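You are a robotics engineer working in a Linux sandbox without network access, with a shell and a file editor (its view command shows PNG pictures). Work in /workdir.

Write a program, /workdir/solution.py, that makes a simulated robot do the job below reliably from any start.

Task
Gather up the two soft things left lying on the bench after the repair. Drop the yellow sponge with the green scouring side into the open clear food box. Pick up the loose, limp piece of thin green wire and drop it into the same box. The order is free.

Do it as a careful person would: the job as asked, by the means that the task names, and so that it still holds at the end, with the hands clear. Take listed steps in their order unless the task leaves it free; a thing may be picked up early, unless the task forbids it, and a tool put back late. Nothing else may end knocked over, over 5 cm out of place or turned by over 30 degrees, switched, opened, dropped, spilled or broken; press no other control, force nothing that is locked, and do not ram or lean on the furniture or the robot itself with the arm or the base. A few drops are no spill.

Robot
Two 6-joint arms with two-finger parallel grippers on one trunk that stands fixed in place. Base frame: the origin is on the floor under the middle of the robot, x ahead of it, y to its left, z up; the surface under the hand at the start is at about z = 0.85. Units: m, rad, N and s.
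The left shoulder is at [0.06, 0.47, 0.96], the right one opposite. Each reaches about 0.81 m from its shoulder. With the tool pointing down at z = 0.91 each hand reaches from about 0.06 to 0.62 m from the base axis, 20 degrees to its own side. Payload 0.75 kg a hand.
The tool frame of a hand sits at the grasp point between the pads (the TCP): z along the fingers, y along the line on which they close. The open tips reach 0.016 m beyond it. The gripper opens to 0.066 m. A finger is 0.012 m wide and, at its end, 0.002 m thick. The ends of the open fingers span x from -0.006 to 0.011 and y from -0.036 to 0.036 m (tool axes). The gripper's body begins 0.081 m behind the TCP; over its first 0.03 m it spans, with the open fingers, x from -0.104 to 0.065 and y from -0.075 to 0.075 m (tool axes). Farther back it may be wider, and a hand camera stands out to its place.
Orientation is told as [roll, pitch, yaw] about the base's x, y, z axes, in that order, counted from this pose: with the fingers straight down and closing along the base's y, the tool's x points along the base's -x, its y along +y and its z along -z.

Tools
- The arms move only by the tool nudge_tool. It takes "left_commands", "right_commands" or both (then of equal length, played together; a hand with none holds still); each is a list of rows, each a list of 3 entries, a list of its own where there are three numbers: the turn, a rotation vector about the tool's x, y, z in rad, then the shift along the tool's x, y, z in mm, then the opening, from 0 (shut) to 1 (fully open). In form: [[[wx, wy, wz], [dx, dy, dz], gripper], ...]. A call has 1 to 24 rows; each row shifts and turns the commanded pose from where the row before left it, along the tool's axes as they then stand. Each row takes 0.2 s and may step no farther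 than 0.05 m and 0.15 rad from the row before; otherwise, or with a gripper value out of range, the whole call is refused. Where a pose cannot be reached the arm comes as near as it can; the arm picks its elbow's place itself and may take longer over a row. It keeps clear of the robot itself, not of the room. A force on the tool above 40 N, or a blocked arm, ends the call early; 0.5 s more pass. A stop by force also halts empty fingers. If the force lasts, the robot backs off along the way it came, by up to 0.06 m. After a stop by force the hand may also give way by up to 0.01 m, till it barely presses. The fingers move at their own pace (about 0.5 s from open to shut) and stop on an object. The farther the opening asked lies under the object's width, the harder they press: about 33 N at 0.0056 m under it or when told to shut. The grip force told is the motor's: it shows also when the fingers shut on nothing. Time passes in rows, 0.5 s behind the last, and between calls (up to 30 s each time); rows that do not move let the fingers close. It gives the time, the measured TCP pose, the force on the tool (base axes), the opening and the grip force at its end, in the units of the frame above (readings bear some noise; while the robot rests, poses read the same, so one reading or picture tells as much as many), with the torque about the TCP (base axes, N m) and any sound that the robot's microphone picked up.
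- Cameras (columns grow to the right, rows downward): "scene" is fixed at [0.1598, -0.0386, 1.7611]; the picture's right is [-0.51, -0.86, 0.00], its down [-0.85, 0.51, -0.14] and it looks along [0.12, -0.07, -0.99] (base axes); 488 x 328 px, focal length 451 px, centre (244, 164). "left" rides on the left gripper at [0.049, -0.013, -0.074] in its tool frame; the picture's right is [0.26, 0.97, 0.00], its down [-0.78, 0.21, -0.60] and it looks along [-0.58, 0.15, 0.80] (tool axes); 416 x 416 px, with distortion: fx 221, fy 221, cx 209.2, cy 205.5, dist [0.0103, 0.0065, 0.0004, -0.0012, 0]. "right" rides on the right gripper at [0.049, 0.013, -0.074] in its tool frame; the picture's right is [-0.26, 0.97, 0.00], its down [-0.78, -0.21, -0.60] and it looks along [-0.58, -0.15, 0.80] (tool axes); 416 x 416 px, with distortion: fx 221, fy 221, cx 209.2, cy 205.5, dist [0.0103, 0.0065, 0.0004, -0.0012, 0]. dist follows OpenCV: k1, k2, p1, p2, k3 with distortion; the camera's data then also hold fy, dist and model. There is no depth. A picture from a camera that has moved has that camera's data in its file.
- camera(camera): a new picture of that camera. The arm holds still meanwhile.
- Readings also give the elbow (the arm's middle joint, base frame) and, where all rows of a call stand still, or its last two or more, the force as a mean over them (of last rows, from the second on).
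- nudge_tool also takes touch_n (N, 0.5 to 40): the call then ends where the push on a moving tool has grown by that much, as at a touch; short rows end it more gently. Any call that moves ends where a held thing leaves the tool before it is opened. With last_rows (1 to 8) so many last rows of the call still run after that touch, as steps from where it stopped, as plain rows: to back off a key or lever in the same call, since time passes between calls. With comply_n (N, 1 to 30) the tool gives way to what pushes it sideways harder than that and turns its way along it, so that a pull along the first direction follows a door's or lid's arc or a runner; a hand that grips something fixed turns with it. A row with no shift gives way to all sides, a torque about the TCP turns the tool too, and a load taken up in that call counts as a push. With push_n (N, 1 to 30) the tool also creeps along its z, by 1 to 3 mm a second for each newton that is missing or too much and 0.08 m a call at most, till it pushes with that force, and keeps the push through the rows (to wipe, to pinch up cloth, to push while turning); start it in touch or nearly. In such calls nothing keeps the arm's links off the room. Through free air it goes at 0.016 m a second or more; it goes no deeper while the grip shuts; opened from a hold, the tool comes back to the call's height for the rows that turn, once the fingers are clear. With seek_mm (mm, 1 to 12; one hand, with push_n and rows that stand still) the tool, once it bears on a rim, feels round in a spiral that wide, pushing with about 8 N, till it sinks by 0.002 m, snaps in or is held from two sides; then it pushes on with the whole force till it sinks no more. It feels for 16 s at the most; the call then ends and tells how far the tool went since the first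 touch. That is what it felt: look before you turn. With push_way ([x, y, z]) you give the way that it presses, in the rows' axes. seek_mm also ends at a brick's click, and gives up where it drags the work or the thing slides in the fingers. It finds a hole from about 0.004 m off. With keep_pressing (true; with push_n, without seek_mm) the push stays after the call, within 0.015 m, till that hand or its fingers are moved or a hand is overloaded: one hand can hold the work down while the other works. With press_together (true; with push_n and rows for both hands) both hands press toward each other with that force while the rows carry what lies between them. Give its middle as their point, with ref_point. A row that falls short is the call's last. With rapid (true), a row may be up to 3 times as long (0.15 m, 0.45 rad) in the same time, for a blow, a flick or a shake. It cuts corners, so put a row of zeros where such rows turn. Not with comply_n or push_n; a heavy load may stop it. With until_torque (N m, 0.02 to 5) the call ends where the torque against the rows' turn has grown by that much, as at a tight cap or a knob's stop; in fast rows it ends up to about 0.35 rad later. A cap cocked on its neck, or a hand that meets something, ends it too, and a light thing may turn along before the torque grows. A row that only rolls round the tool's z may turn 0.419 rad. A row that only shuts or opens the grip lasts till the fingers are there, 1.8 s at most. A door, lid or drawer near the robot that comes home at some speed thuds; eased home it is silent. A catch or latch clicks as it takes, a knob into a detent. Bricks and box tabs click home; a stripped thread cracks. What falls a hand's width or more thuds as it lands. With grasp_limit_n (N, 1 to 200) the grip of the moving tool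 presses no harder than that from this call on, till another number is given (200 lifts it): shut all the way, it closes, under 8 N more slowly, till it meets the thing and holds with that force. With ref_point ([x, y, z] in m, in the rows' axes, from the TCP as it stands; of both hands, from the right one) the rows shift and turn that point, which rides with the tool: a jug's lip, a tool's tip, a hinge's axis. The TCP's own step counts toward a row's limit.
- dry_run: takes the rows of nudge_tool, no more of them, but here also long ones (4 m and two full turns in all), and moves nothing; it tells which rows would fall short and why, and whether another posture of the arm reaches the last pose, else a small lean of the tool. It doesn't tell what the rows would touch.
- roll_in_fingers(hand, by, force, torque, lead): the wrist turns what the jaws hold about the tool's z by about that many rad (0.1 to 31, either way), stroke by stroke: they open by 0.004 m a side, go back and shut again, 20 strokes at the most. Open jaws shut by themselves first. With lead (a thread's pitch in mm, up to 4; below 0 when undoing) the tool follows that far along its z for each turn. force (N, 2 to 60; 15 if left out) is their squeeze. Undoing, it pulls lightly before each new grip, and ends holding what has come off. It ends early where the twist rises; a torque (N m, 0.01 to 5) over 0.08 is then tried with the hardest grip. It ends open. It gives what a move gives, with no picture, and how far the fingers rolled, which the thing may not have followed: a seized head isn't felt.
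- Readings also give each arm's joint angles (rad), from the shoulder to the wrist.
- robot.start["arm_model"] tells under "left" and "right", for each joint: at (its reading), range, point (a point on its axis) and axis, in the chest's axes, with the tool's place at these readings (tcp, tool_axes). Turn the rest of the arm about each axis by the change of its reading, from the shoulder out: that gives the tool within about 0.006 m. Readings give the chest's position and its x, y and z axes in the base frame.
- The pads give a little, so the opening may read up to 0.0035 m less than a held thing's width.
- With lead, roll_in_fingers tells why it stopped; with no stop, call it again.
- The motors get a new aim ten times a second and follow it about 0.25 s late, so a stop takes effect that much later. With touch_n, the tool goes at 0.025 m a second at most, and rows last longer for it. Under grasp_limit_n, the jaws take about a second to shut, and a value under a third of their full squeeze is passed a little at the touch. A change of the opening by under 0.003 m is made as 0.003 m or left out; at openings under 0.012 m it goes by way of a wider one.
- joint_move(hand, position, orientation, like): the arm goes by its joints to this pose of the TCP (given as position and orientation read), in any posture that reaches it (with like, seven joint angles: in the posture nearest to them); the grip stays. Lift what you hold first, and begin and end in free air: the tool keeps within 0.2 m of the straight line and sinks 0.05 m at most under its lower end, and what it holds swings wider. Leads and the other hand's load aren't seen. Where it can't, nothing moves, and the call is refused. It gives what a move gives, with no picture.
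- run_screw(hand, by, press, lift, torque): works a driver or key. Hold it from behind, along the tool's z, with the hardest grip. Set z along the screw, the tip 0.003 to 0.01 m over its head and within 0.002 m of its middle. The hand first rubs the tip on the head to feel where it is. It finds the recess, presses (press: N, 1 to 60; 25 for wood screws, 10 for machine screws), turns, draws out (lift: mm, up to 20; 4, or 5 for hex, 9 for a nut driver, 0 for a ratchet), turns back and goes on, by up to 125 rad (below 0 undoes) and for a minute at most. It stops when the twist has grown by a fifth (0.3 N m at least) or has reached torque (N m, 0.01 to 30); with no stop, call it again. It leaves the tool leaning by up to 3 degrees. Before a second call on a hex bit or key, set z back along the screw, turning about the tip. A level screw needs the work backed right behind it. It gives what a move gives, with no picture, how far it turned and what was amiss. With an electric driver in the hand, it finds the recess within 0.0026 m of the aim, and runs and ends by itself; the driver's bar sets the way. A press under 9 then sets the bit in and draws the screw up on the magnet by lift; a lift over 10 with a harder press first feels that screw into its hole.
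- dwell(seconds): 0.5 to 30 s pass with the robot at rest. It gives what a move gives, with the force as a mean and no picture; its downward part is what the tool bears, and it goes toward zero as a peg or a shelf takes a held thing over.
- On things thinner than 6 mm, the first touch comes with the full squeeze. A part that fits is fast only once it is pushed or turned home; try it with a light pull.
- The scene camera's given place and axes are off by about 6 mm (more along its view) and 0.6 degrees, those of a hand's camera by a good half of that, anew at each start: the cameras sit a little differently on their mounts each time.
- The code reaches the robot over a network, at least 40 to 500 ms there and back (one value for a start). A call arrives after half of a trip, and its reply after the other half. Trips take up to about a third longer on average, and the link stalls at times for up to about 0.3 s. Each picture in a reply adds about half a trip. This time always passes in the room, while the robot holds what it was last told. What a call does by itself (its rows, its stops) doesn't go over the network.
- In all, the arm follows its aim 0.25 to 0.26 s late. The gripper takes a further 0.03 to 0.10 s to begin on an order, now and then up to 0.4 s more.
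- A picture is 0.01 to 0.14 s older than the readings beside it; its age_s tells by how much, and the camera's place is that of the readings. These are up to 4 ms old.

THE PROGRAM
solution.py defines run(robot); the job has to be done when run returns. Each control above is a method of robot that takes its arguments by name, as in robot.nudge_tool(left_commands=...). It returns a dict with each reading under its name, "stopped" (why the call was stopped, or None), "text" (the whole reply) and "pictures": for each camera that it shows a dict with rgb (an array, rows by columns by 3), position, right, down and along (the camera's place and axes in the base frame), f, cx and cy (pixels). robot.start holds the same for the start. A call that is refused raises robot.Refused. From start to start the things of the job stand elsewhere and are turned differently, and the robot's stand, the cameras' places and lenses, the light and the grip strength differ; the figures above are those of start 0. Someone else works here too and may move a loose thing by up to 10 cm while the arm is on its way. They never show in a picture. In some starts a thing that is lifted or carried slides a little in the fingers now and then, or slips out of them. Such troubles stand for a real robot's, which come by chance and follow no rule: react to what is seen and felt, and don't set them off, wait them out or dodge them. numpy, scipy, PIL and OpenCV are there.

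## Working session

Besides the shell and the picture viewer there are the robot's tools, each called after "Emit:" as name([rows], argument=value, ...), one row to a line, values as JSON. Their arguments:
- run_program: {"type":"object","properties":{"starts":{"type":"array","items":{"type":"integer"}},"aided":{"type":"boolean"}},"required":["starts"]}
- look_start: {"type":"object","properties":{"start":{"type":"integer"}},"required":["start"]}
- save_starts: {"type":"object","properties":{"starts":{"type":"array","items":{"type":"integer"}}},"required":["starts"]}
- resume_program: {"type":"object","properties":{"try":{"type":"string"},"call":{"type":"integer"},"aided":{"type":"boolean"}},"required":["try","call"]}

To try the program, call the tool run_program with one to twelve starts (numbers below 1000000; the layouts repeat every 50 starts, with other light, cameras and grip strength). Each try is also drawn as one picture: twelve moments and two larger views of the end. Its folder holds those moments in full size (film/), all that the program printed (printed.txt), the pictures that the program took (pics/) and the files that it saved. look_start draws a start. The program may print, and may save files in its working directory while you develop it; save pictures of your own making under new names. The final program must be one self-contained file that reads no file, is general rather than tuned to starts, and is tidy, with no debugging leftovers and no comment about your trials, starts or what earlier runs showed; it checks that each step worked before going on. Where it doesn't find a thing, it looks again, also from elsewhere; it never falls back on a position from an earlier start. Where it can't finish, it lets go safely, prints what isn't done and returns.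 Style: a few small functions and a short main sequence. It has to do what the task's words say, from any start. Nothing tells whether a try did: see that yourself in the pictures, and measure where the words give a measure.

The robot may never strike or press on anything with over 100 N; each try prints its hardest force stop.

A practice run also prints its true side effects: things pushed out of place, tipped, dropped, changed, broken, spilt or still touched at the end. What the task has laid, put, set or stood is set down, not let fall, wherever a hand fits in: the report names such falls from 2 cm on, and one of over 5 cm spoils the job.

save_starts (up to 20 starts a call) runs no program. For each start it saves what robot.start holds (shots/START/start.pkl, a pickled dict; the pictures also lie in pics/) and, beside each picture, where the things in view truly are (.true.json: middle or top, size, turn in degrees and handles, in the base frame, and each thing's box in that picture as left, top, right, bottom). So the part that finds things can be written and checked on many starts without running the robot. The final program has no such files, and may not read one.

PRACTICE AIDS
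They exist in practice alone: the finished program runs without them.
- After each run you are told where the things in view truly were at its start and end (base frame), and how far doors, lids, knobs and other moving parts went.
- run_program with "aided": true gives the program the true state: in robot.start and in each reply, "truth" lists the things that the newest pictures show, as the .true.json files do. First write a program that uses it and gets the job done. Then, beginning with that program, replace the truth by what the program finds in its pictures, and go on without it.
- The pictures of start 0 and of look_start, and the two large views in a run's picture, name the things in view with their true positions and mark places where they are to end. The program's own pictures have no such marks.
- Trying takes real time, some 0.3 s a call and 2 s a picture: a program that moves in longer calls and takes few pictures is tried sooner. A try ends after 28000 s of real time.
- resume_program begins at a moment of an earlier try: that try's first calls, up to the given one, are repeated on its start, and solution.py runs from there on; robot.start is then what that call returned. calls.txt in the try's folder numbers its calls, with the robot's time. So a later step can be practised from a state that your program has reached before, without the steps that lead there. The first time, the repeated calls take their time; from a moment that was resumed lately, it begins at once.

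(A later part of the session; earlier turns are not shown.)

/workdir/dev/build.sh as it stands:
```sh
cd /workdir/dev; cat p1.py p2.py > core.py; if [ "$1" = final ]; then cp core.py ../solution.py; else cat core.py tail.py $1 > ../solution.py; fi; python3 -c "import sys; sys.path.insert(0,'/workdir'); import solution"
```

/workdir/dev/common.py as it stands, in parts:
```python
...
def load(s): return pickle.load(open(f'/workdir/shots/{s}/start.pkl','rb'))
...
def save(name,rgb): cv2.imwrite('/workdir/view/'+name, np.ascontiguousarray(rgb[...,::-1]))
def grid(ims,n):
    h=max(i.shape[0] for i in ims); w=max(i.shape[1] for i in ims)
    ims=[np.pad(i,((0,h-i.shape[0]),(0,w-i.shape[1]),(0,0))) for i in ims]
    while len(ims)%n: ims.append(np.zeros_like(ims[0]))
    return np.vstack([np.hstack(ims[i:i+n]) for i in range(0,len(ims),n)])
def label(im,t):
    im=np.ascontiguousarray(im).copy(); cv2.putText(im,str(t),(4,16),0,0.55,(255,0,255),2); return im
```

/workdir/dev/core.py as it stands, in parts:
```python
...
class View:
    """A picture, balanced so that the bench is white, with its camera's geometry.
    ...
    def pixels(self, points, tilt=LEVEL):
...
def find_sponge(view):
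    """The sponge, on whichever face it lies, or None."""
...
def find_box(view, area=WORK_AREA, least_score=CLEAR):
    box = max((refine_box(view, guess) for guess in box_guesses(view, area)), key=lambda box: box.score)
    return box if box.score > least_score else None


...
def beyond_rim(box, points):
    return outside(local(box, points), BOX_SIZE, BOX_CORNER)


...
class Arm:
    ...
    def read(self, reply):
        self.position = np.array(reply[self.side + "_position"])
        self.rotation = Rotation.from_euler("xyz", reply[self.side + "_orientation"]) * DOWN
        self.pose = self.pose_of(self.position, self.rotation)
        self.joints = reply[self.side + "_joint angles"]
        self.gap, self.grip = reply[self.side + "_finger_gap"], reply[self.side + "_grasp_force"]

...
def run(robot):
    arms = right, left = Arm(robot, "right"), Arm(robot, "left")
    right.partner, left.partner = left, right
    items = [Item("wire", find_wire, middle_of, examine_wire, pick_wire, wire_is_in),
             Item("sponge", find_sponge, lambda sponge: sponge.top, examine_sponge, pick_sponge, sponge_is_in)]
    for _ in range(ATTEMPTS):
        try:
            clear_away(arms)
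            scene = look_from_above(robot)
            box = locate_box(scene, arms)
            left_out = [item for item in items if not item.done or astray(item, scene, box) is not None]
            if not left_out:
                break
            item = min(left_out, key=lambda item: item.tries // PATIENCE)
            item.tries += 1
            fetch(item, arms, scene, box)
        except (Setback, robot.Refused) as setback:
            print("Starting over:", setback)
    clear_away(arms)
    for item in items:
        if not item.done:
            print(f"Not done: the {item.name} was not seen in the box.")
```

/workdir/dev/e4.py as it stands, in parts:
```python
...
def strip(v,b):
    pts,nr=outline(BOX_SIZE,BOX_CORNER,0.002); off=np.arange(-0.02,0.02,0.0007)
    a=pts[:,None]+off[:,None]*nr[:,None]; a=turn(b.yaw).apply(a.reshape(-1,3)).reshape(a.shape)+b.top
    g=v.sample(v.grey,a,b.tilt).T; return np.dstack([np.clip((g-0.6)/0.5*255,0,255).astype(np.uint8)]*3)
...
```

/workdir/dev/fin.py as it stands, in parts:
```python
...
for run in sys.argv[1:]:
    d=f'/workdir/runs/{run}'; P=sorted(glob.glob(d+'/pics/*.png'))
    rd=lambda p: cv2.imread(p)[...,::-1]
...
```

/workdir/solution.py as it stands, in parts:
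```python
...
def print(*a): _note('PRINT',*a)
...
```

Emit:
run_program(starts=[304,1087,3138,312,313,314,315,316,317,318,319,320], aided=true)

```text
start 304: the program ran to its end; ended at 249 s after 151 calls; force stops 0; side effects: none; picture: runs/051_start304/film.png
truly, at the start (base frame, m): sponge middle [0.326, -0.251, 0.866]; food box middle [0.46, 0.059, 0.88], turned 150.0 degrees; green wire middle [0.513, -0.068, 0.851]
truly, at the end (base frame, m): sponge middle [0.463, 0.058, 0.872]; food box middle [0.46, 0.059, 0.88], turned 150.0 degrees; green wire middle [0.452, 0.065, 0.855]; transmitter power switch middle [0.595, -0.488, 0.892], slid to 0.0 (shut 0.0, open 0.012); throttle slider middle [0.587, -0.442, 0.892], slid to -0.0 (shut 0.0, open 0.04); steering wheel middle [0.607, -0.55, 0.894], turned to 45.0 degrees (shut 0.0, open 90.0); marker cone middle [0.605, -0.655, 0.871], turned -90.0 degrees
truly, parts that move: transmitter power switch slides from 0 (shut) to 12 (open) mm: 0 at the start, 0 to 0 on the way, 0 at the end; steering wheel turns from 0 (shut) to 90 (open) degrees: 45 at the start, 45 to 45 on the way, 45 at the end; front left wheel turns from 0 (shut) to 360 (open) degrees: -0 at the start, -0 to -0 on the way, -0 at the end; servo lead turns from 0 (shut) to 50 (open) degrees: -0 at the start, -0 to -0 on the way, -0 at the end; servo lead turns from 0 (shut) to 50 (open) degrees: 0 at the start, 0 to 0 on the way, 0 at the end; suspension arm turns from 0 (shut) to 7 (open) degrees: -0 at the start, -0 to -0 on the way, -0 at the end; suspension arm turns from 0 (shut) to 7 (open) degrees: -0 at the start, -0 to -0 on the way, -0 at the end; rear left wheel turns from 0 (shut) to 360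 (open) degrees: -0 at the start, -0 to -0 on the way, -0 at the end

start 1087: the program ran to its end; ended at 100 s after 77 calls; force stops 0; side effects: none; picture: runs/051_start1087/film.png
truly, at the start (base frame, m): sponge middle [0.448, -0.379, 0.866]; food box middle [0.439, -0.118, 0.88], turned 111.0 degrees; green wire middle [0.563, -0.218, 0.851]
truly, at the end (base frame, m): sponge middle [0.437, -0.119, 0.872]; food box middle [0.438, -0.119, 0.88], turned 110.0 degrees; throttle slider middle [0.637, -0.592, 0.892], slid to -0.0 (shut 0.0, open 0.04)
truly, parts that move: front left wheel turns from 0 (shut) to 360 (open) degrees: -0 at the start, -0 to -0 on the way, -0 at the end; suspension arm turns from 0 (shut) to 7 (open) degrees: -0 at the start, -0 to -0 on the way, -0 at the end; servo lead turns from 0 (shut) to 50 (open) degrees: -0 at the start, -0 to -0 on the way, -0 at the end; suspension arm turns from 0 (shut) to 7 (open) degrees: -0 at the start, -0 to -0 on the way, -0 at the end; steering knuckle turns from 0 (shut) to 16 (open) degrees: 0 at the start, 0 to 0 on the way, 0 at the end; front right wheel turns from 0 (shut) to 360 (open) degrees: 0 at the start, 0 to 0 on the way, 0 at the end; battery strap turns from 180 (shut) to 0 (open) degrees: -0 at the start, -0 to -0 on the way, -0 at the end; battery lead turns from 0 (shut) to 30 (open) degrees: -0 at the start, -0 to -0 on the way, -0 at the end

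start 3138: the program ran to its end; ended at 215 s after 166 calls; force stops 0; side effects: none; picture: runs/051_start3138/film.png
truly, at the start (base frame, m): sponge middle [0.47, -0.256, 0.866]; food box middle [0.362, 0.129, 0.88], turned 22.0 degrees; green wire middle [0.513, -0.118, 0.851]; throttle slider middle [0.587, -0.492, 0.892], slid to -0.0 (shut 0.0, open 0.04); transmitter power switch middle [0.595, -0.538, 0.892], slid to 0.0 (shut 0.0, open 0.012); steering wheel middle [0.607, -0.6, 0.894], turned to 45.0 degrees (shut 0.0, open 90.0); radio transmitter middle [0.646, -0.55, 0.893], turned -90.0 degrees
truly, at the end (base frame, m): sponge middle [0.37, 0.133, 0.873]; food box middle [0.362, 0.129, 0.88], turned 23.0 degrees; throttle slider middle [0.587, -0.492, 0.892], slid to -0.0 (shut 0.0, open 0.04); transmitter power switch middle [0.595, -0.538, 0.892], slid to 0.0 (shut 0.0, open 0.012); steering wheel middle [0.607, -0.6, 0.894], turned to 45.0 degrees (shut 0.0, open 90.0)
truly, parts that move: throttle slider slides from 0 (shut) to 40 (open) mm: -0 at the start, -0 to -0 on the way, -0 at the end; transmitter power switch slides from 0 (shut) to 12 (open) mm: 0 at the start, 0 to 0 on the way, 0 at the end; steering wheel turns from 0 (shut) to 90 (open) degrees: 45 at the start, 45 to 45 on the way, 45 at the end; steering knuckle turns from 0 (shut) to 16 (open) degrees: 0 at the start, 0 to 0 on the way, 0 at the end; front right wheel turns from 0 (shut) to 360 (open) degrees: 0 at the start, 0 to 0 on the way, 0 at the end; battery strap turns from 180 (shut) to 0 (open) degrees: -0 at the start, -0 to -0 on the way, -0 at the end; battery lead turns from 0 (shut) to 30 (open) degrees: -0 at the start, -0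 to -0 on the way, -0 at the end; suspension arm turns from 0 (shut) to 7 (open) degrees: -0 at the start, -0 to -0 on the way, -0 at the end

start 312: the program ran to its end; ended at 87 s after 73 calls; force stops 0; side effects: none; picture: runs/051_start312/film.png
truly, at the start (base frame, m): sponge middle [0.448, -0.282, 0.866]; food box middle [0.351, -0.019, 0.88], turned -124.0 degrees; green wire middle [0.463, -0.168, 0.851]; marker cone middle [0.515, -0.825, 0.871], turned -67.0 degrees; steering wheel middle [0.557, -0.65, 0.894], turned to 45.0 degrees (shut 0.0, open 90.0); marker cone middle [0.555, -0.755, 0.871], turned -90.0 degrees; transmitter power switch middle [0.545, -0.588, 0.892], slid to 0.0 (shut 0.0, open 0.012); marker cone middle [0.565, -0.865, 0.871], turned -44.0 degrees; radio transmitter middle [0.596, -0.6, 0.893], turned -90.0 degrees; marker cone middle [0.53, -0.985, 0.871], turned -21.0 degrees; battery pack middle [0.674, -0.794, 0.863], turned 4.0 degrees; battery pack middle [0.652, -0.577, 0.874], turned -90.0 degrees; battery pack middle [0.663, -0.844, 0.863], turned -5.0 degrees; steel battery tray middle [0.67, -0.86, 0.866], turned -90.0 degrees
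truly, at the end (base frame, m): sponge middle [0.353, -0.018, 0.872]; food box middle [0.351, -0.019, 0.88], turned -124.0 degrees; throttle slider middle [0.537, -0.542, 0.892], slid to -0.0 (shut 0.0, open 0.04); transmitter power switch middle [0.545, -0.588, 0.892], slid to 0.0 (shut 0.0, open 0.012); steering wheel middle [0.557, -0.65, 0.894], turned to 45.0 degrees (shut 0.0, open 90.0); radio transmitter middle [0.596, -0.6, 0.893], turned -90.0 degrees; spare shock absorber middle [0.555, 0.687, 0.856], turned -78.0 degrees; spare wheel middle [0.515, 0.785, 0.863], turned -50.0 degrees; marker cone middle [0.555, -0.755, 0.871], turned -90.0 degrees
truly, parts that move: steering wheel turns from 0 (shut) to 90 (open) degrees: 45 at the start, 45 to 45 on the way, 45 at the end; transmitter power switch slides from 0 (shut) to 12 (open) mm: 0 at the start, 0 to 0 on the way, 0 at the end; front left wheel turns from 0 (shut) to 360 (open) degrees: -0 at the start, -0 to -0 on the way, -0 at the end; suspension arm turns from 0 (shut) to 7 (open) degrees: -0 at the start, -0 to -0 on the way, -0 at the end; suspension arm turns from 0 (shut) to 7 (open) degrees: -0 at the start, -0 to -0 on the way, -0 at the end; steering knuckle turns from 0 (shut) to 16 (open) degrees: 0 at the start, 0 to 0 on the way, 0 at the end; front right wheel turns from 0 (shut) to 360 (open) degrees: 0 at the start, 0 to 0 on the way, 0 at the end; pickup wheel turns from 0 (shut) to 360 (open) degrees: -0 at the start, -0 to -0 on the way, -0 at the end

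start 313: the program ran to its end; ended at 89 s after 72 calls; force stops 0; side effects: none; picture: runs/051_start313/film.png
truly, at the start (base frame, m): sponge middle [0.396, -0.332, 0.866]; food box middle [0.369, 0.021, 0.88], turned -90.0 degrees; green wire middle [0.513, -0.168, 0.851]
truly, at the end (base frame, m): sponge middle [0.37, 0.025, 0.872]; food box middle [0.369, 0.021, 0.88], turned -90.0 degrees; throttle slider middle [0.587, -0.542, 0.892], slid to -0.0 (shut 0.0, open 0.04); transmitter power switch middle [0.595, -0.588, 0.892], slid to 0.0 (shut 0.0, open 0.012); steering wheel middle [0.607, -0.65, 0.894], turned to 45.0 degrees (shut 0.0, open 90.0)
truly, parts that move: throttle slider slides from 0 (shut) to 40 (open) mm: -0 at the start, -0 to -0 on the way, -0 at the end; steering wheel turns from 0 (shut) to 90 (open) degrees: 45 at the start, 45 to 45 on the way, 45 at the end; front left wheel turns from 0 (shut) to 360 (open) degrees: -0 at the start, -0 to -0 on the way, -0 at the end; suspension arm turns from 0 (shut) to 7 (open) degrees: -0 at the start, -0 to -0 on the way, -0 at the end; servo lead turns from 0 (shut) to 50 (open) degrees: -0 at the start, -0 to -0 on the way, 0 at the end; suspension arm turns from 0 (shut) to 7 (open) degrees: -0 at the start, -0 to -0 on the way, -0 at the end; steering knuckle turns from 0 (shut) to 16 (open) degrees: 0 at the start, 0 to 0 on the way, 0 at the end; front right wheel turns from 0 (shut) to 360 (open) degrees: 0 at the start, 0 to 0 on the way, 0 at the end

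start 314: the program ran to its end; ended at 102 s after 77 calls; force stops 0; side effects: none; picture: runs/051_start314/film.png
truly, at the start (base frame, m): sponge middle [0.321, -0.31, 0.866]; food box middle [0.379, -0.036, 0.88], turned -148.0 degrees; green wire middle [0.513, -0.168, 0.851]
truly, at the end (base frame, m): sponge middle [0.378, -0.039, 0.872]; food box middle [0.379, -0.036, 0.88], turned -148.0 degrees; throttle slider middle [0.587, -0.542, 0.892], slid to -0.0 (shut 0.0, open 0.04); transmitter power switch middle [0.595, -0.588, 0.892], slid to 0.0 (shut 0.0, open 0.012); steering wheel middle [0.607, -0.65, 0.894], turned to 45.0 degrees (shut 0.0, open 90.0)
truly, parts that move: steering wheel turns from 0 (shut) to 90 (open) degrees: 45 at the start, 45 to 45 on the way, 45 at the end; front left wheel turns from 0 (shut) to 360 (open) degrees: -0 at the start, -0 to -0 on the way, -0 at the end; suspension arm turns from 0 (shut) to 7 (open) degrees: -0 at the start, -0 to -0 on the way, -0 at the end; servo lead turns from 0 (shut) to 50 (open) degrees: -0 at the start, -0 to -0 on the way, -0 at the end; servo lead turns from 0 (shut) to 50 (open) degrees: 0 at the start, 0 to 0 on the way, 0 at the end; steering knuckle turns from 0 (shut) to 16 (open) degrees: 0 at the start, 0 to 0 on the way, 0 at the end; servo lead turns from 0 (shut) to 50 (open) degrees: -0 at the start, -0 to -0 on the way, -0 at the end; front right wheel turns from 0 (shut) to 360 (open) degrees: 0 at the start, 0 to 0 on the way, 0 at the end

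start 315: the program ran to its end; ended at 107 s after 78 calls; force stops 0; side effects: none; picture: runs/051_start315/film.png
truly, at the start (base frame, m): sponge middle [0.318, -0.284, 0.866]; food box middle [0.389, -0.01, 0.88], turned -127.0 degrees; green wire middle [0.513, -0.118, 0.851]
truly, at the end (base frame, m): sponge middle [0.392, -0.007, 0.872]; food box middle [0.389, -0.01, 0.88], turned -127.0 degrees; throttle slider middle [0.587, -0.492, 0.892], slid to -0.0 (shut 0.0, open 0.04); transmitter power switch middle [0.595, -0.538, 0.892], slid to 0.0 (shut 0.0, open 0.012); steering wheel middle [0.607, -0.6, 0.894], turned to 45.0 degrees (shut 0.0, open 90.0)
truly, parts that move: transmitter power switch slides from 0 (shut) to 12 (open) mm: 0 at the start, 0 to 0 on the way, 0 at the end; steering wheel turns from 0 (shut) to 90 (open) degrees: 45 at the start, 45 to 45 on the way, 45 at the end; front left wheel turns from 0 (shut) to 360 (open) degrees: -0 at the start, -0 to -0 on the way, -0 at the end; suspension arm turns from 0 (shut) to 7 (open) degrees: -0 at the start, -0 to -0 on the way, -0 at the end; servo lead turns from 0 (shut) to 50 (open) degrees: -0 at the start, -0 to -0 on the way, 0 at the end; steering knuckle turns from 0 (shut) to 16 (open) degrees: 0 at the start, 0 to 0 on the way, 0 at the end; front right wheel turns from 0 (shut) to 360 (open) degrees: 0 at the start, 0 to 0 on the way, 0 at the end; battery strap turns from 180 (shut) to 0 (open) degrees: -0 at the start, -0 to -0 on the way, -0 at the end

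start 316: the program ran to its end; ended at 101 s after 72 calls; force stops 0; side effects: none; picture: runs/051_start316/film.png
truly, at the start (base frame, m): sponge middle [0.562, -0.335, 0.866]; food box middle [0.518, 0.024, 0.88], turned -172.0 degrees; green wire middle [0.563, -0.218, 0.851]
truly, at the end (base frame, m): sponge middle [0.528, 0.026, 0.872]; food box middle [0.518, 0.024, 0.88], turned -172.0 degrees
truly, parts that move: front left wheel turns from 0 (shut) to 360 (open) degrees: -0 at the start, -0 to -0 on the way, -0 at the end; suspension arm turns from 0 (shut) to 7 (open) degrees: -0 at the start, -0 to -0 on the way, -0 at the end; suspension arm turns from 0 (shut) to 7 (open) degrees: -0 at the start, -0 to -0 on the way, -0 at the end; pickup wheel turns from 0 (shut) to 360 (open) degrees: -0 at the start, -0 to -0 on the way, -0 at the end; steering knuckle turns from 0 (shut) to 16 (open) degrees: 0 at the start, 0 to 0 on the way, 0 at the end; front right wheel turns from 0 (shut) to 360 (open) degrees: 0 at the start, 0 to 0 on the way, 0 at the end; servo lead turns from 0 (shut) to 50 (open) degrees: -0 at the start, -0 to -0 on the way, -0 at the end; pickup wheel turns from 0 (shut) to 360 (open) degrees: -0 at the start, -0 to -0 on the way, -0 at the end

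start 317: the program ran to its end; ended at 154 s after 127 calls; force stops 0; side effects: none; picture: runs/051_start317/film.png
truly, at the start (base frame, m): sponge middle [0.332, -0.184, 0.866]; food box middle [0.391, 0.098, 0.88], turned -14.0 degrees; green wire middle [0.513, -0.118, 0.851]; throttle slider middle [0.587, -0.492, 0.892], slid to -0.0 (shut 0.0, open 0.04); transmitter power switch middle [0.595, -0.538, 0.892], slid to 0.0 (shut 0.0, open 0.012); steering wheel middle [0.607, -0.6, 0.894], turned to 45.0 degrees (shut 0.0, open 90.0); radio transmitter middle [0.646, -0.55, 0.893], turned -90.0 degrees
truly, at the end (base frame, m): sponge middle [0.391, 0.099, 0.872]; food box middle [0.391, 0.098, 0.88], turned -14.0 degrees; green wire middle [0.395, 0.103, 0.855]; throttle slider middle [0.587, -0.492, 0.892], slid to -0.0 (shut 0.0, open 0.04); transmitter power switch middle [0.595, -0.538, 0.892], slid to 0.0 (shut 0.0, open 0.012); steering wheel middle [0.607, -0.6, 0.894], turned to 45.0 degrees (shut 0.0, open 90.0)
truly, parts that move: throttle slider slides from 0 (shut) to 40 (open) mm: -0 at the start, -0 to -0 on the way, -0 at the end; transmitter power switch slides from 0 (shut) to 12 (open) mm: 0 at the start, 0 to 0 on the way, 0 at the end; steering wheel turns from 0 (shut) to 90 (open) degrees: 45 at the start, 45 to 45 on the way, 45 at the end; front left wheel turns from 0 (shut) to 360 (open) degrees: -0 at the start, -0 to -0 on the way, -0 at the end; servo lead turns from 0 (shut) to 50 (open) degrees: -0 at the start, -0 to -0 on the way, -0 at the end; servo lead turns from 0 (shut) to 50 (open) degrees: 0 at the start, 0 to 0 on the way, 0 at the end; suspension arm turns from 0 (shut) to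 7 (open) degrees: -0 at the start, -0 to -0 on the way, -0 at the end; suspension arm turns from 0 (shut) to 7 (open) degrees: -0 at the start, -0 to -0 on the way, -0 at the end

start 318: the program ran to its end; ended at 112 s after 79 calls; force stops 0; side effects: none; picture: runs/051_start318/film.png
truly, at the start (base frame, m): sponge middle [0.343, -0.278, 0.866]; food box middle [0.303, 0.042, 0.88], turned -151.0 degrees; green wire middle [0.463, -0.168, 0.851]; M3 by 12 screw middle [0.605, 0.249, 0.852], turned -15.0 degrees; front left wheel middle [0.637, -0.102, 0.88], turned to -0.0 degrees (shut 0.0, open 360.0); pickup wheel middle [0.693, 0.156, 0.878], turned to -0.0 degrees (shut 0.0, open 360.0); suspension arm middle [0.664, -0.078, 0.874], turned to -0.0 degrees (shut 0.0, open 7.0)
truly, at the end (base frame, m): sponge middle [0.305, 0.042, 0.872]; food box middle [0.303, 0.042, 0.88], turned -151.0 degrees; throttle slider middle [0.537, -0.542, 0.892], slid to -0.0 (shut 0.0, open 0.04); transmitter power switch middle [0.545, -0.588, 0.892], slid to 0.0 (shut 0.0, open 0.012); steering wheel middle [0.557, -0.65, 0.894], turned to 45.0 degrees (shut 0.0, open 90.0); radio transmitter middle [0.596, -0.6, 0.893], turned -90.0 degrees; spare wheel middle [0.515, 0.785, 0.863], turned -50.0 degrees; marker cone middle [0.555, -0.755, 0.871], turned -90.0 degrees
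truly, parts that move: front left wheel turns from 0 (shut) to 360 (open) degrees: -0 at the start, -0 to -0 on the way, -0 at the end; pickup wheel turns from 0 (shut) to 360 (open) degrees: -0 at the start, -0 to -0 on the way, -0 at the end; suspension arm turns from 0 (shut) to 7 (open) degrees: -0 at the start, -0 to -0 on the way, -0 at the end; throttle slider slides from 0 (shut) to 40 (open) mm: -0 at the start, -0 to -0 on the way, -0 at the end; transmitter power switch slides from 0 (shut) to 12 (open) mm: 0 at the start, 0 to 0 on the way, 0 at the end; servo lead turns from 0 (shut) to 50 (open) degrees: -0 at the start, -0 to -0 on the way, -0 at the end; rear left wheel turns from 0 (shut) to 360 (open) degrees: -0 at the start, -0 to -0 on the way, -0 at the end; steering knuckle turns from 0 (shut) to 16 (open) degrees: 0 at the start, 0 to 0 on the way, 0 at the end

start 319: the program ran to its end; ended at 173 s after 130 calls; force stops 0; side effects: none; picture: runs/051_start319/film.png
truly, at the start (base frame, m): sponge middle [0.43, -0.369, 0.866]; food box middle [0.432, 0.081, 0.88], turned -24.0 degrees; green wire middle [0.513, -0.168, 0.851]
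truly, at the end (base frame, m): sponge middle [0.432, 0.082, 0.872]; food box middle [0.432, 0.081, 0.88], turned -24.0 degrees; throttle slider middle [0.587, -0.542, 0.892], slid to -0.0 (shut 0.0, open 0.04); transmitter power switch middle [0.595, -0.588, 0.892], slid to 0.0 (shut 0.0, open 0.012); steering wheel middle [0.607, -0.65, 0.894], turned to 45.0 degrees (shut 0.0, open 90.0)
truly, parts that move: front left wheel turns from 0 (shut) to 360 (open) degrees: -0 at the start, -0 to -0 on the way, -0 at the end; servo lead turns from 0 (shut) to 50 (open) degrees: -0 at the start, -0 to -0 on the way, -0 at the end; servo lead turns from 0 (shut) to 50 (open) degrees: 0 at the start, 0 to 0 on the way, 0 at the end; suspension arm turns from 0 (shut) to 7 (open) degrees: -0 at the start, -0 to -0 on the way, -0 at the end; suspension arm turns from 0 (shut) to 7 (open) degrees: -0 at the start, -0 to -0 on the way, -0 at the end; motor fan turns from 0 (shut) to 360 (open) degrees: -0 at the start, -0 to -0 on the way, -0 at the end; front right wheel turns from 0 (shut) to 360 (open) degrees: 0 at the start, 0 to 0 on the way, 0 at the end; rear left wheel turns from 0 (shut) to 360 (open) degrees: -0 at the start, -0 to -0 on the way, -0 at the end

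start 320: the program ran to its end; ended at 182 s after 141 calls; force stops 0; side effects: none; picture: runs/051_start320/film.png
truly, at the start (base frame, m): sponge middle [0.391, -0.209, 0.866]; food box middle [0.366, 0.138, 0.88], turned 129.0 degrees; green wire middle [0.463, -0.118, 0.851]; front left wheel middle [0.637, -0.052, 0.88], turned to -0.0 degrees (shut 0.0, open 360.0); suspension arm middle [0.664, -0.029, 0.874], turned to -0.0 degrees (shut 0.0, open 7.0)
truly, at the end (base frame, m): sponge middle [0.371, 0.133, 0.872]; food box middle [0.366, 0.138, 0.88], turned 129.0 degrees; throttle slider middle [0.537, -0.492, 0.892], slid to -0.0 (shut 0.0, open 0.04); transmitter power switch middle [0.545, -0.538, 0.892], slid to 0.0 (shut 0.0, open 0.012); steering wheel middle [0.557, -0.6, 0.894], turned to 45.0 degrees (shut 0.0, open 90.0); radio transmitter middle [0.596, -0.55, 0.893], turned -90.0 degrees; marker cone middle [0.555, -0.705, 0.871], turned -90.0 degrees; spare shock absorber middle [0.555, 0.737, 0.856], turned -78.0 degrees
truly, parts that move: front left wheel turns from 0 (shut) to 360 (open) degrees: -0 at the start, -0 to -0 on the way, -0 at the end; suspension arm turns from 0 (shut) to 7 (open) degrees: -0 at the start, -0 to -0 on the way, -0 at the end; servo lead turns from 0 (shut) to 50 (open) degrees: -0 at the start, -0 to -0 on the way, -0 at the end; servo lead turns from 0 (shut) to 50 (open) degrees: 0 at the start, 0 to 0 on the way, 0 at the end; suspension arm turns from 0 (shut) to 7 (open) degrees: -0 at the start, -0 to -0 on the way, -0 at the end; suspension arm turns from 0 (shut) to 7 (open) degrees: -0 at the start, -0 to -0 on the way, -0 at the end; motor fan turns from 0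 (shut) to 360 (open) degrees: -0 at the start, -0 to -0 on the way, -0 at the end; steering knuckle turns from 0 (shut) to 16 (open) degrees: 0 at the start, 0 to 0 on the way, 0 at the end
```

```bash
cd /workdir/dev; python3 summ.py 051
```

```text
051_start304 t=248.0 g[10, -1, 5] s[-3, -1, 22] | [44.0] relay [85.3] relay g Win e [185.0] relay e g Sin
051_start312 t=86.5 g[11, -2, 5] s[-2, 1, 22] | g Win e g Sin
051_start313 t=89.4 g[1, -11, 5] s[-4, 1, 22] | g Win e g Sin
051_start314 t=102.0 g[14, -2, 5] s[2, 2, 22] | g Win e g Sin
051_start315 t=106.3 g[7, -14, 5] s[-4, 1, 22] | g Win e g g g Sin
051_start316 t=100.4 g[-4, 2, 5] s[-10, -1, 22] | g Win e g Sin
051_start317 t=153.7 g[3, 6, 5] s[0, 1, 22] | [32.0] relay g Win e [105.7] relay e g Sin
051_start318 t=111.5 g[0, -2, 5] s[-2, 1, 22] | g Win e g Sin
051_start319 t=172.3 g[10, -21, 7] s[0, 1, 22] | [35.8] relay g Win e [119.3] relay e g Sin
051_start320 t=182.1 g[-12, -4, 5] s[-7, -1, 22] | [36.7] relay g Win e [117.6] relay e g g g Sin
051_start1087 t=99.5 g[-7, 15, 5] s[0, 1, 22] | g Win e g Sin
051_start3138 t=214.5 g[10, 0, 9] s[9, 1, 23] | [33.9] relay g Win e [110.7] relay JAM back back e [159.7] relay e g Sin
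```

```bash
cd /workdir/dev; awk '/ t10[4-9]\./{f=1} / t12[5-9]\./{f=0} f' ../runs/051_start3138/notes.txt | cut -c1-170; echo; awk '/ t4[0-9]\./{f=1} / t6[5-9]\./{f=0} f' ../runs/051_start304/notes.txt | cut -c1-170
```

```text
82 t105.4 r carry<set_down [372.7  -6.  981.3] [ -5  -8 123] Fz -7.6 gap 0.0427 6.0  
      TRUE sponge (0.375, -0.009, 0.97) 0.996
83 t107.0 r close_in<set_down [374.3  -3.2 933.1] [ -6  -8 123] Fz 5.1 gap 0.0427 5.8  
      TRUE sponge (0.376, -0.006, 0.921) 0.948
84 t108.0 r close_in<set_down [373.5  -4.1 913.2] [ -6  -8 122] Fz 6.1 gap 0.0427 5.8  
      TRUE sponge (0.376, -0.007, 0.901) 0.928
85 t108.8 r close_in<set_down [372.   -5.1 906.3] [ -6  -8 122] Fz 5.0 gap 0.0427 5.7  
      TRUE sponge (0.374, -0.008, 0.895) 0.921
86 t110.7 r set_opening<set_down [372.9  -4.8 905.8] [ -6  -8 123] Fz -1.7 gap 0.0656 0.1  
      TRUE sponge (0.378, -0.008, 0.878) 0.905
87 t112.3 r rise<empty_hand [372.8  -7.6 969.4] [ -5  -4 122] Fz -8.2 gap 0.0656 0.1  
      TRUE sponge (0.378, -0.012, 0.941) 0.966
88 t113.3 r set_opening<is_loaded [373.1  -7.1 973.5] [ -6  -4 122] Fz -0.1 gap 0.0425 1.8  
      TRUE sponge (0.378, -0.012, 0.941) 0.967
89 t116.0 r return_to_pick<empty_hand [ 468.1 -248.1  974.4] [ 1  2 61] Fz 1.2 gap 0.0425 2.1  
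      TRUE sponge (0.463, -0.255, 0.943) 0.964
90 t118.6 r return_to_pick<empty_hand [ 467.1 -249.7  894.6] [ 8 -2 60] Fz 6.5 gap 0.0425 2.4  
      TRUE sponge (0.459, -0.254, 0.867) 0.885
91 t120.5 r set_opening<empty_hand [ 466.9 -250.   894.2] [ 8 -1 60] Fz 1.8 gap 0.0656 0.1  
      TRUE sponge (0.459, -0.254, 0.866) 0.882
92 t122.3 r rise<empty_hand [ 463.3 -251.1  969.8] [10  1 60] Fz -7.9 gap 0.0656 0.1  
93 t123.3 r set_opening<is_loaded [ 463.5 -251.2  970.8] [10  1 60] Fz -8.0 gap 0.0416 0.0  

22 t40.7 r close_in<set_down [364.6 -49.6 891.8] [  1 -16 114] Fz 5.1 gap 0.0 17.7  
      TRUE green wire (0.374, -0.062, 0.871) 0.878
23 t41.8 r close_in<set_down [365.3 -49.5 887.7] [  0 -16 114] Fz 5.1 gap 0.0 17.5  
      TRUE green wire (0.376, -0.06, 0.868) 0.88
24 t44.0 r set_opening<set_down [364.9 -49.9 886.7] [  0 -16 114] Fz 1.0 gap 0.0161 0.0  
      TRUE green wire (0.396, -0.15, 0.853) 0.856
25 t46.1 r rise<empty_hand [365.6 -49.2 972.7] [  3 -15 114] Fz -6.3 gap 0.0161 0.0  
26 PIC 5 right at_tips<wire_clings
     at_tips [False False]
27 t50.7 r park<clear_away [ 239.  -555.7 1099.2] [ 1  1 18] Fz -6.8 gap 0.0661 0.1  
28 t51.8 r park<clear_away [ 241.1 -558.9 1098.8] [ 0  0 17] Fz 7.1 gap 0.0661 0.0  
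29 PIC 6 scene look_from_above
     find_box top[463  56 910] yaw149.4 tilt[0. 0.] h60 s1.00
     find_wire n81 mid[ 396 -153  850] span109
     free_spot [370. -40. 850.]
30 t57.6 r look_at<examine_wire [ 419.4 -175.8  985.1] [  1   0 130] Fz -4.5 gap 0.0661 0.1  
31 PIC 7 right look_at<examine_wire
     find_wire n198 mid[ 398 -146  850] span113
32 t60.1 r pick_wire<fetch [ 401.1 -142.8  908.8] [  0   0 135] Fz 4.4 gap 0.0479 0.0  
33 PIC 8 right pick_wire<fetch
     follow_wire [ 401.5 -144.1  850. ]
34 t62.2 r close_in<pick_wire [ 401.2 -142.4  888.3] [  0   0 135] Fz 5.7 gap 0.0178 0.1  
35 t63.4 r close_in<pick_wire [ 399.8 -141.4  882.3] [  0   0 135] Fz 5.8 gap 0.015 0.1  
36 t64.5 r close_in<pick_wire [ 400.  -142.4  880.2] [  1   0 135] Fz 2.1 gap 0.015 0.2  
37 PIC 9 right pick_wire<fetch
     follow_wire [ 401.5 -144.8  850. ]
```

```bash
cd /workdir/dev; sh build.sh final; md5sum ../solution.py; wc -l ../solution.py; python3 -m pyflakes ../solution.py 2>&1 | head; ls ../runs | sed 's/.*start//' | sort -n | uniq | awk '$1>320' | tr '\n' ' '; cat > chk.py <<'E'
import sys; from common import *
ims=[]
runs=sorted(glob.glob(f'/workdir/runs/{sys.argv[1]}_*'),key=lambda d:int(d.split('start')[-1]))
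import core as S
def pic(p):
    j=json.load(open(p[:-4]+'.json')); j['rgb']=cv2.imread(p)[...,::-1]; return j
for d in runs:
    P=sorted(glob.glob(d+'/pics/*.png'))
    hand=[p for p in P if 'scene' not in p]; sc=[p for p in P if 'scene' in p]
    last=pic(sc[-1]); v=S.View(last); b=S.find_box(v,least_score=0)
    c=np.round(v.pixels(b.top[None]-[0,0,.03])[0]).astype(int)+60
    def crop(p): return cv2.resize(np.pad(pic(p)['rgb'],((60,60),(60,60),(0,0)))[c[1]-55:c[1]+55,c[0]-55:c[0]+55],(220,220),interpolation=cv2.INTER_CUBIC)
    # the last scene picture with the sponge still outside the box, and no hand over it
    before=None
    for p in sc[-2:0:-1]:
        w=S.View(pic(p)); sp=S.find_sponge(w)
        if sp is not None and S.beyond_rim(b,sp.top)>0.01 and (crop(p).max(-1)<90).mean()<0.45: before=p; break
    im=cv2.resize(cv2.imread(hand[-1])[...,::-1][10:290,70:350],(220,220),interpolation=cv2.INTER_AREA)
    ims.append(label(np.hstack([crop(before or sc[1]),crop(sc[-1]),im]),d.split('start')[1]))
    t=open(d+'/printed.txt').read().strip().replace('Starting over: ','').replace('\n',' | ')
    print(d.split('/')[-1],len(sc)-1,'scene pics',t)
save('a.png',grid(ims,2))
E
```

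```text
840a6070a400f09b75772ad81bf287bb  ../solution.py
985 ../solution.py
python3.13: No module named pyflakes
1087 2092 3138 4166 5219 
```

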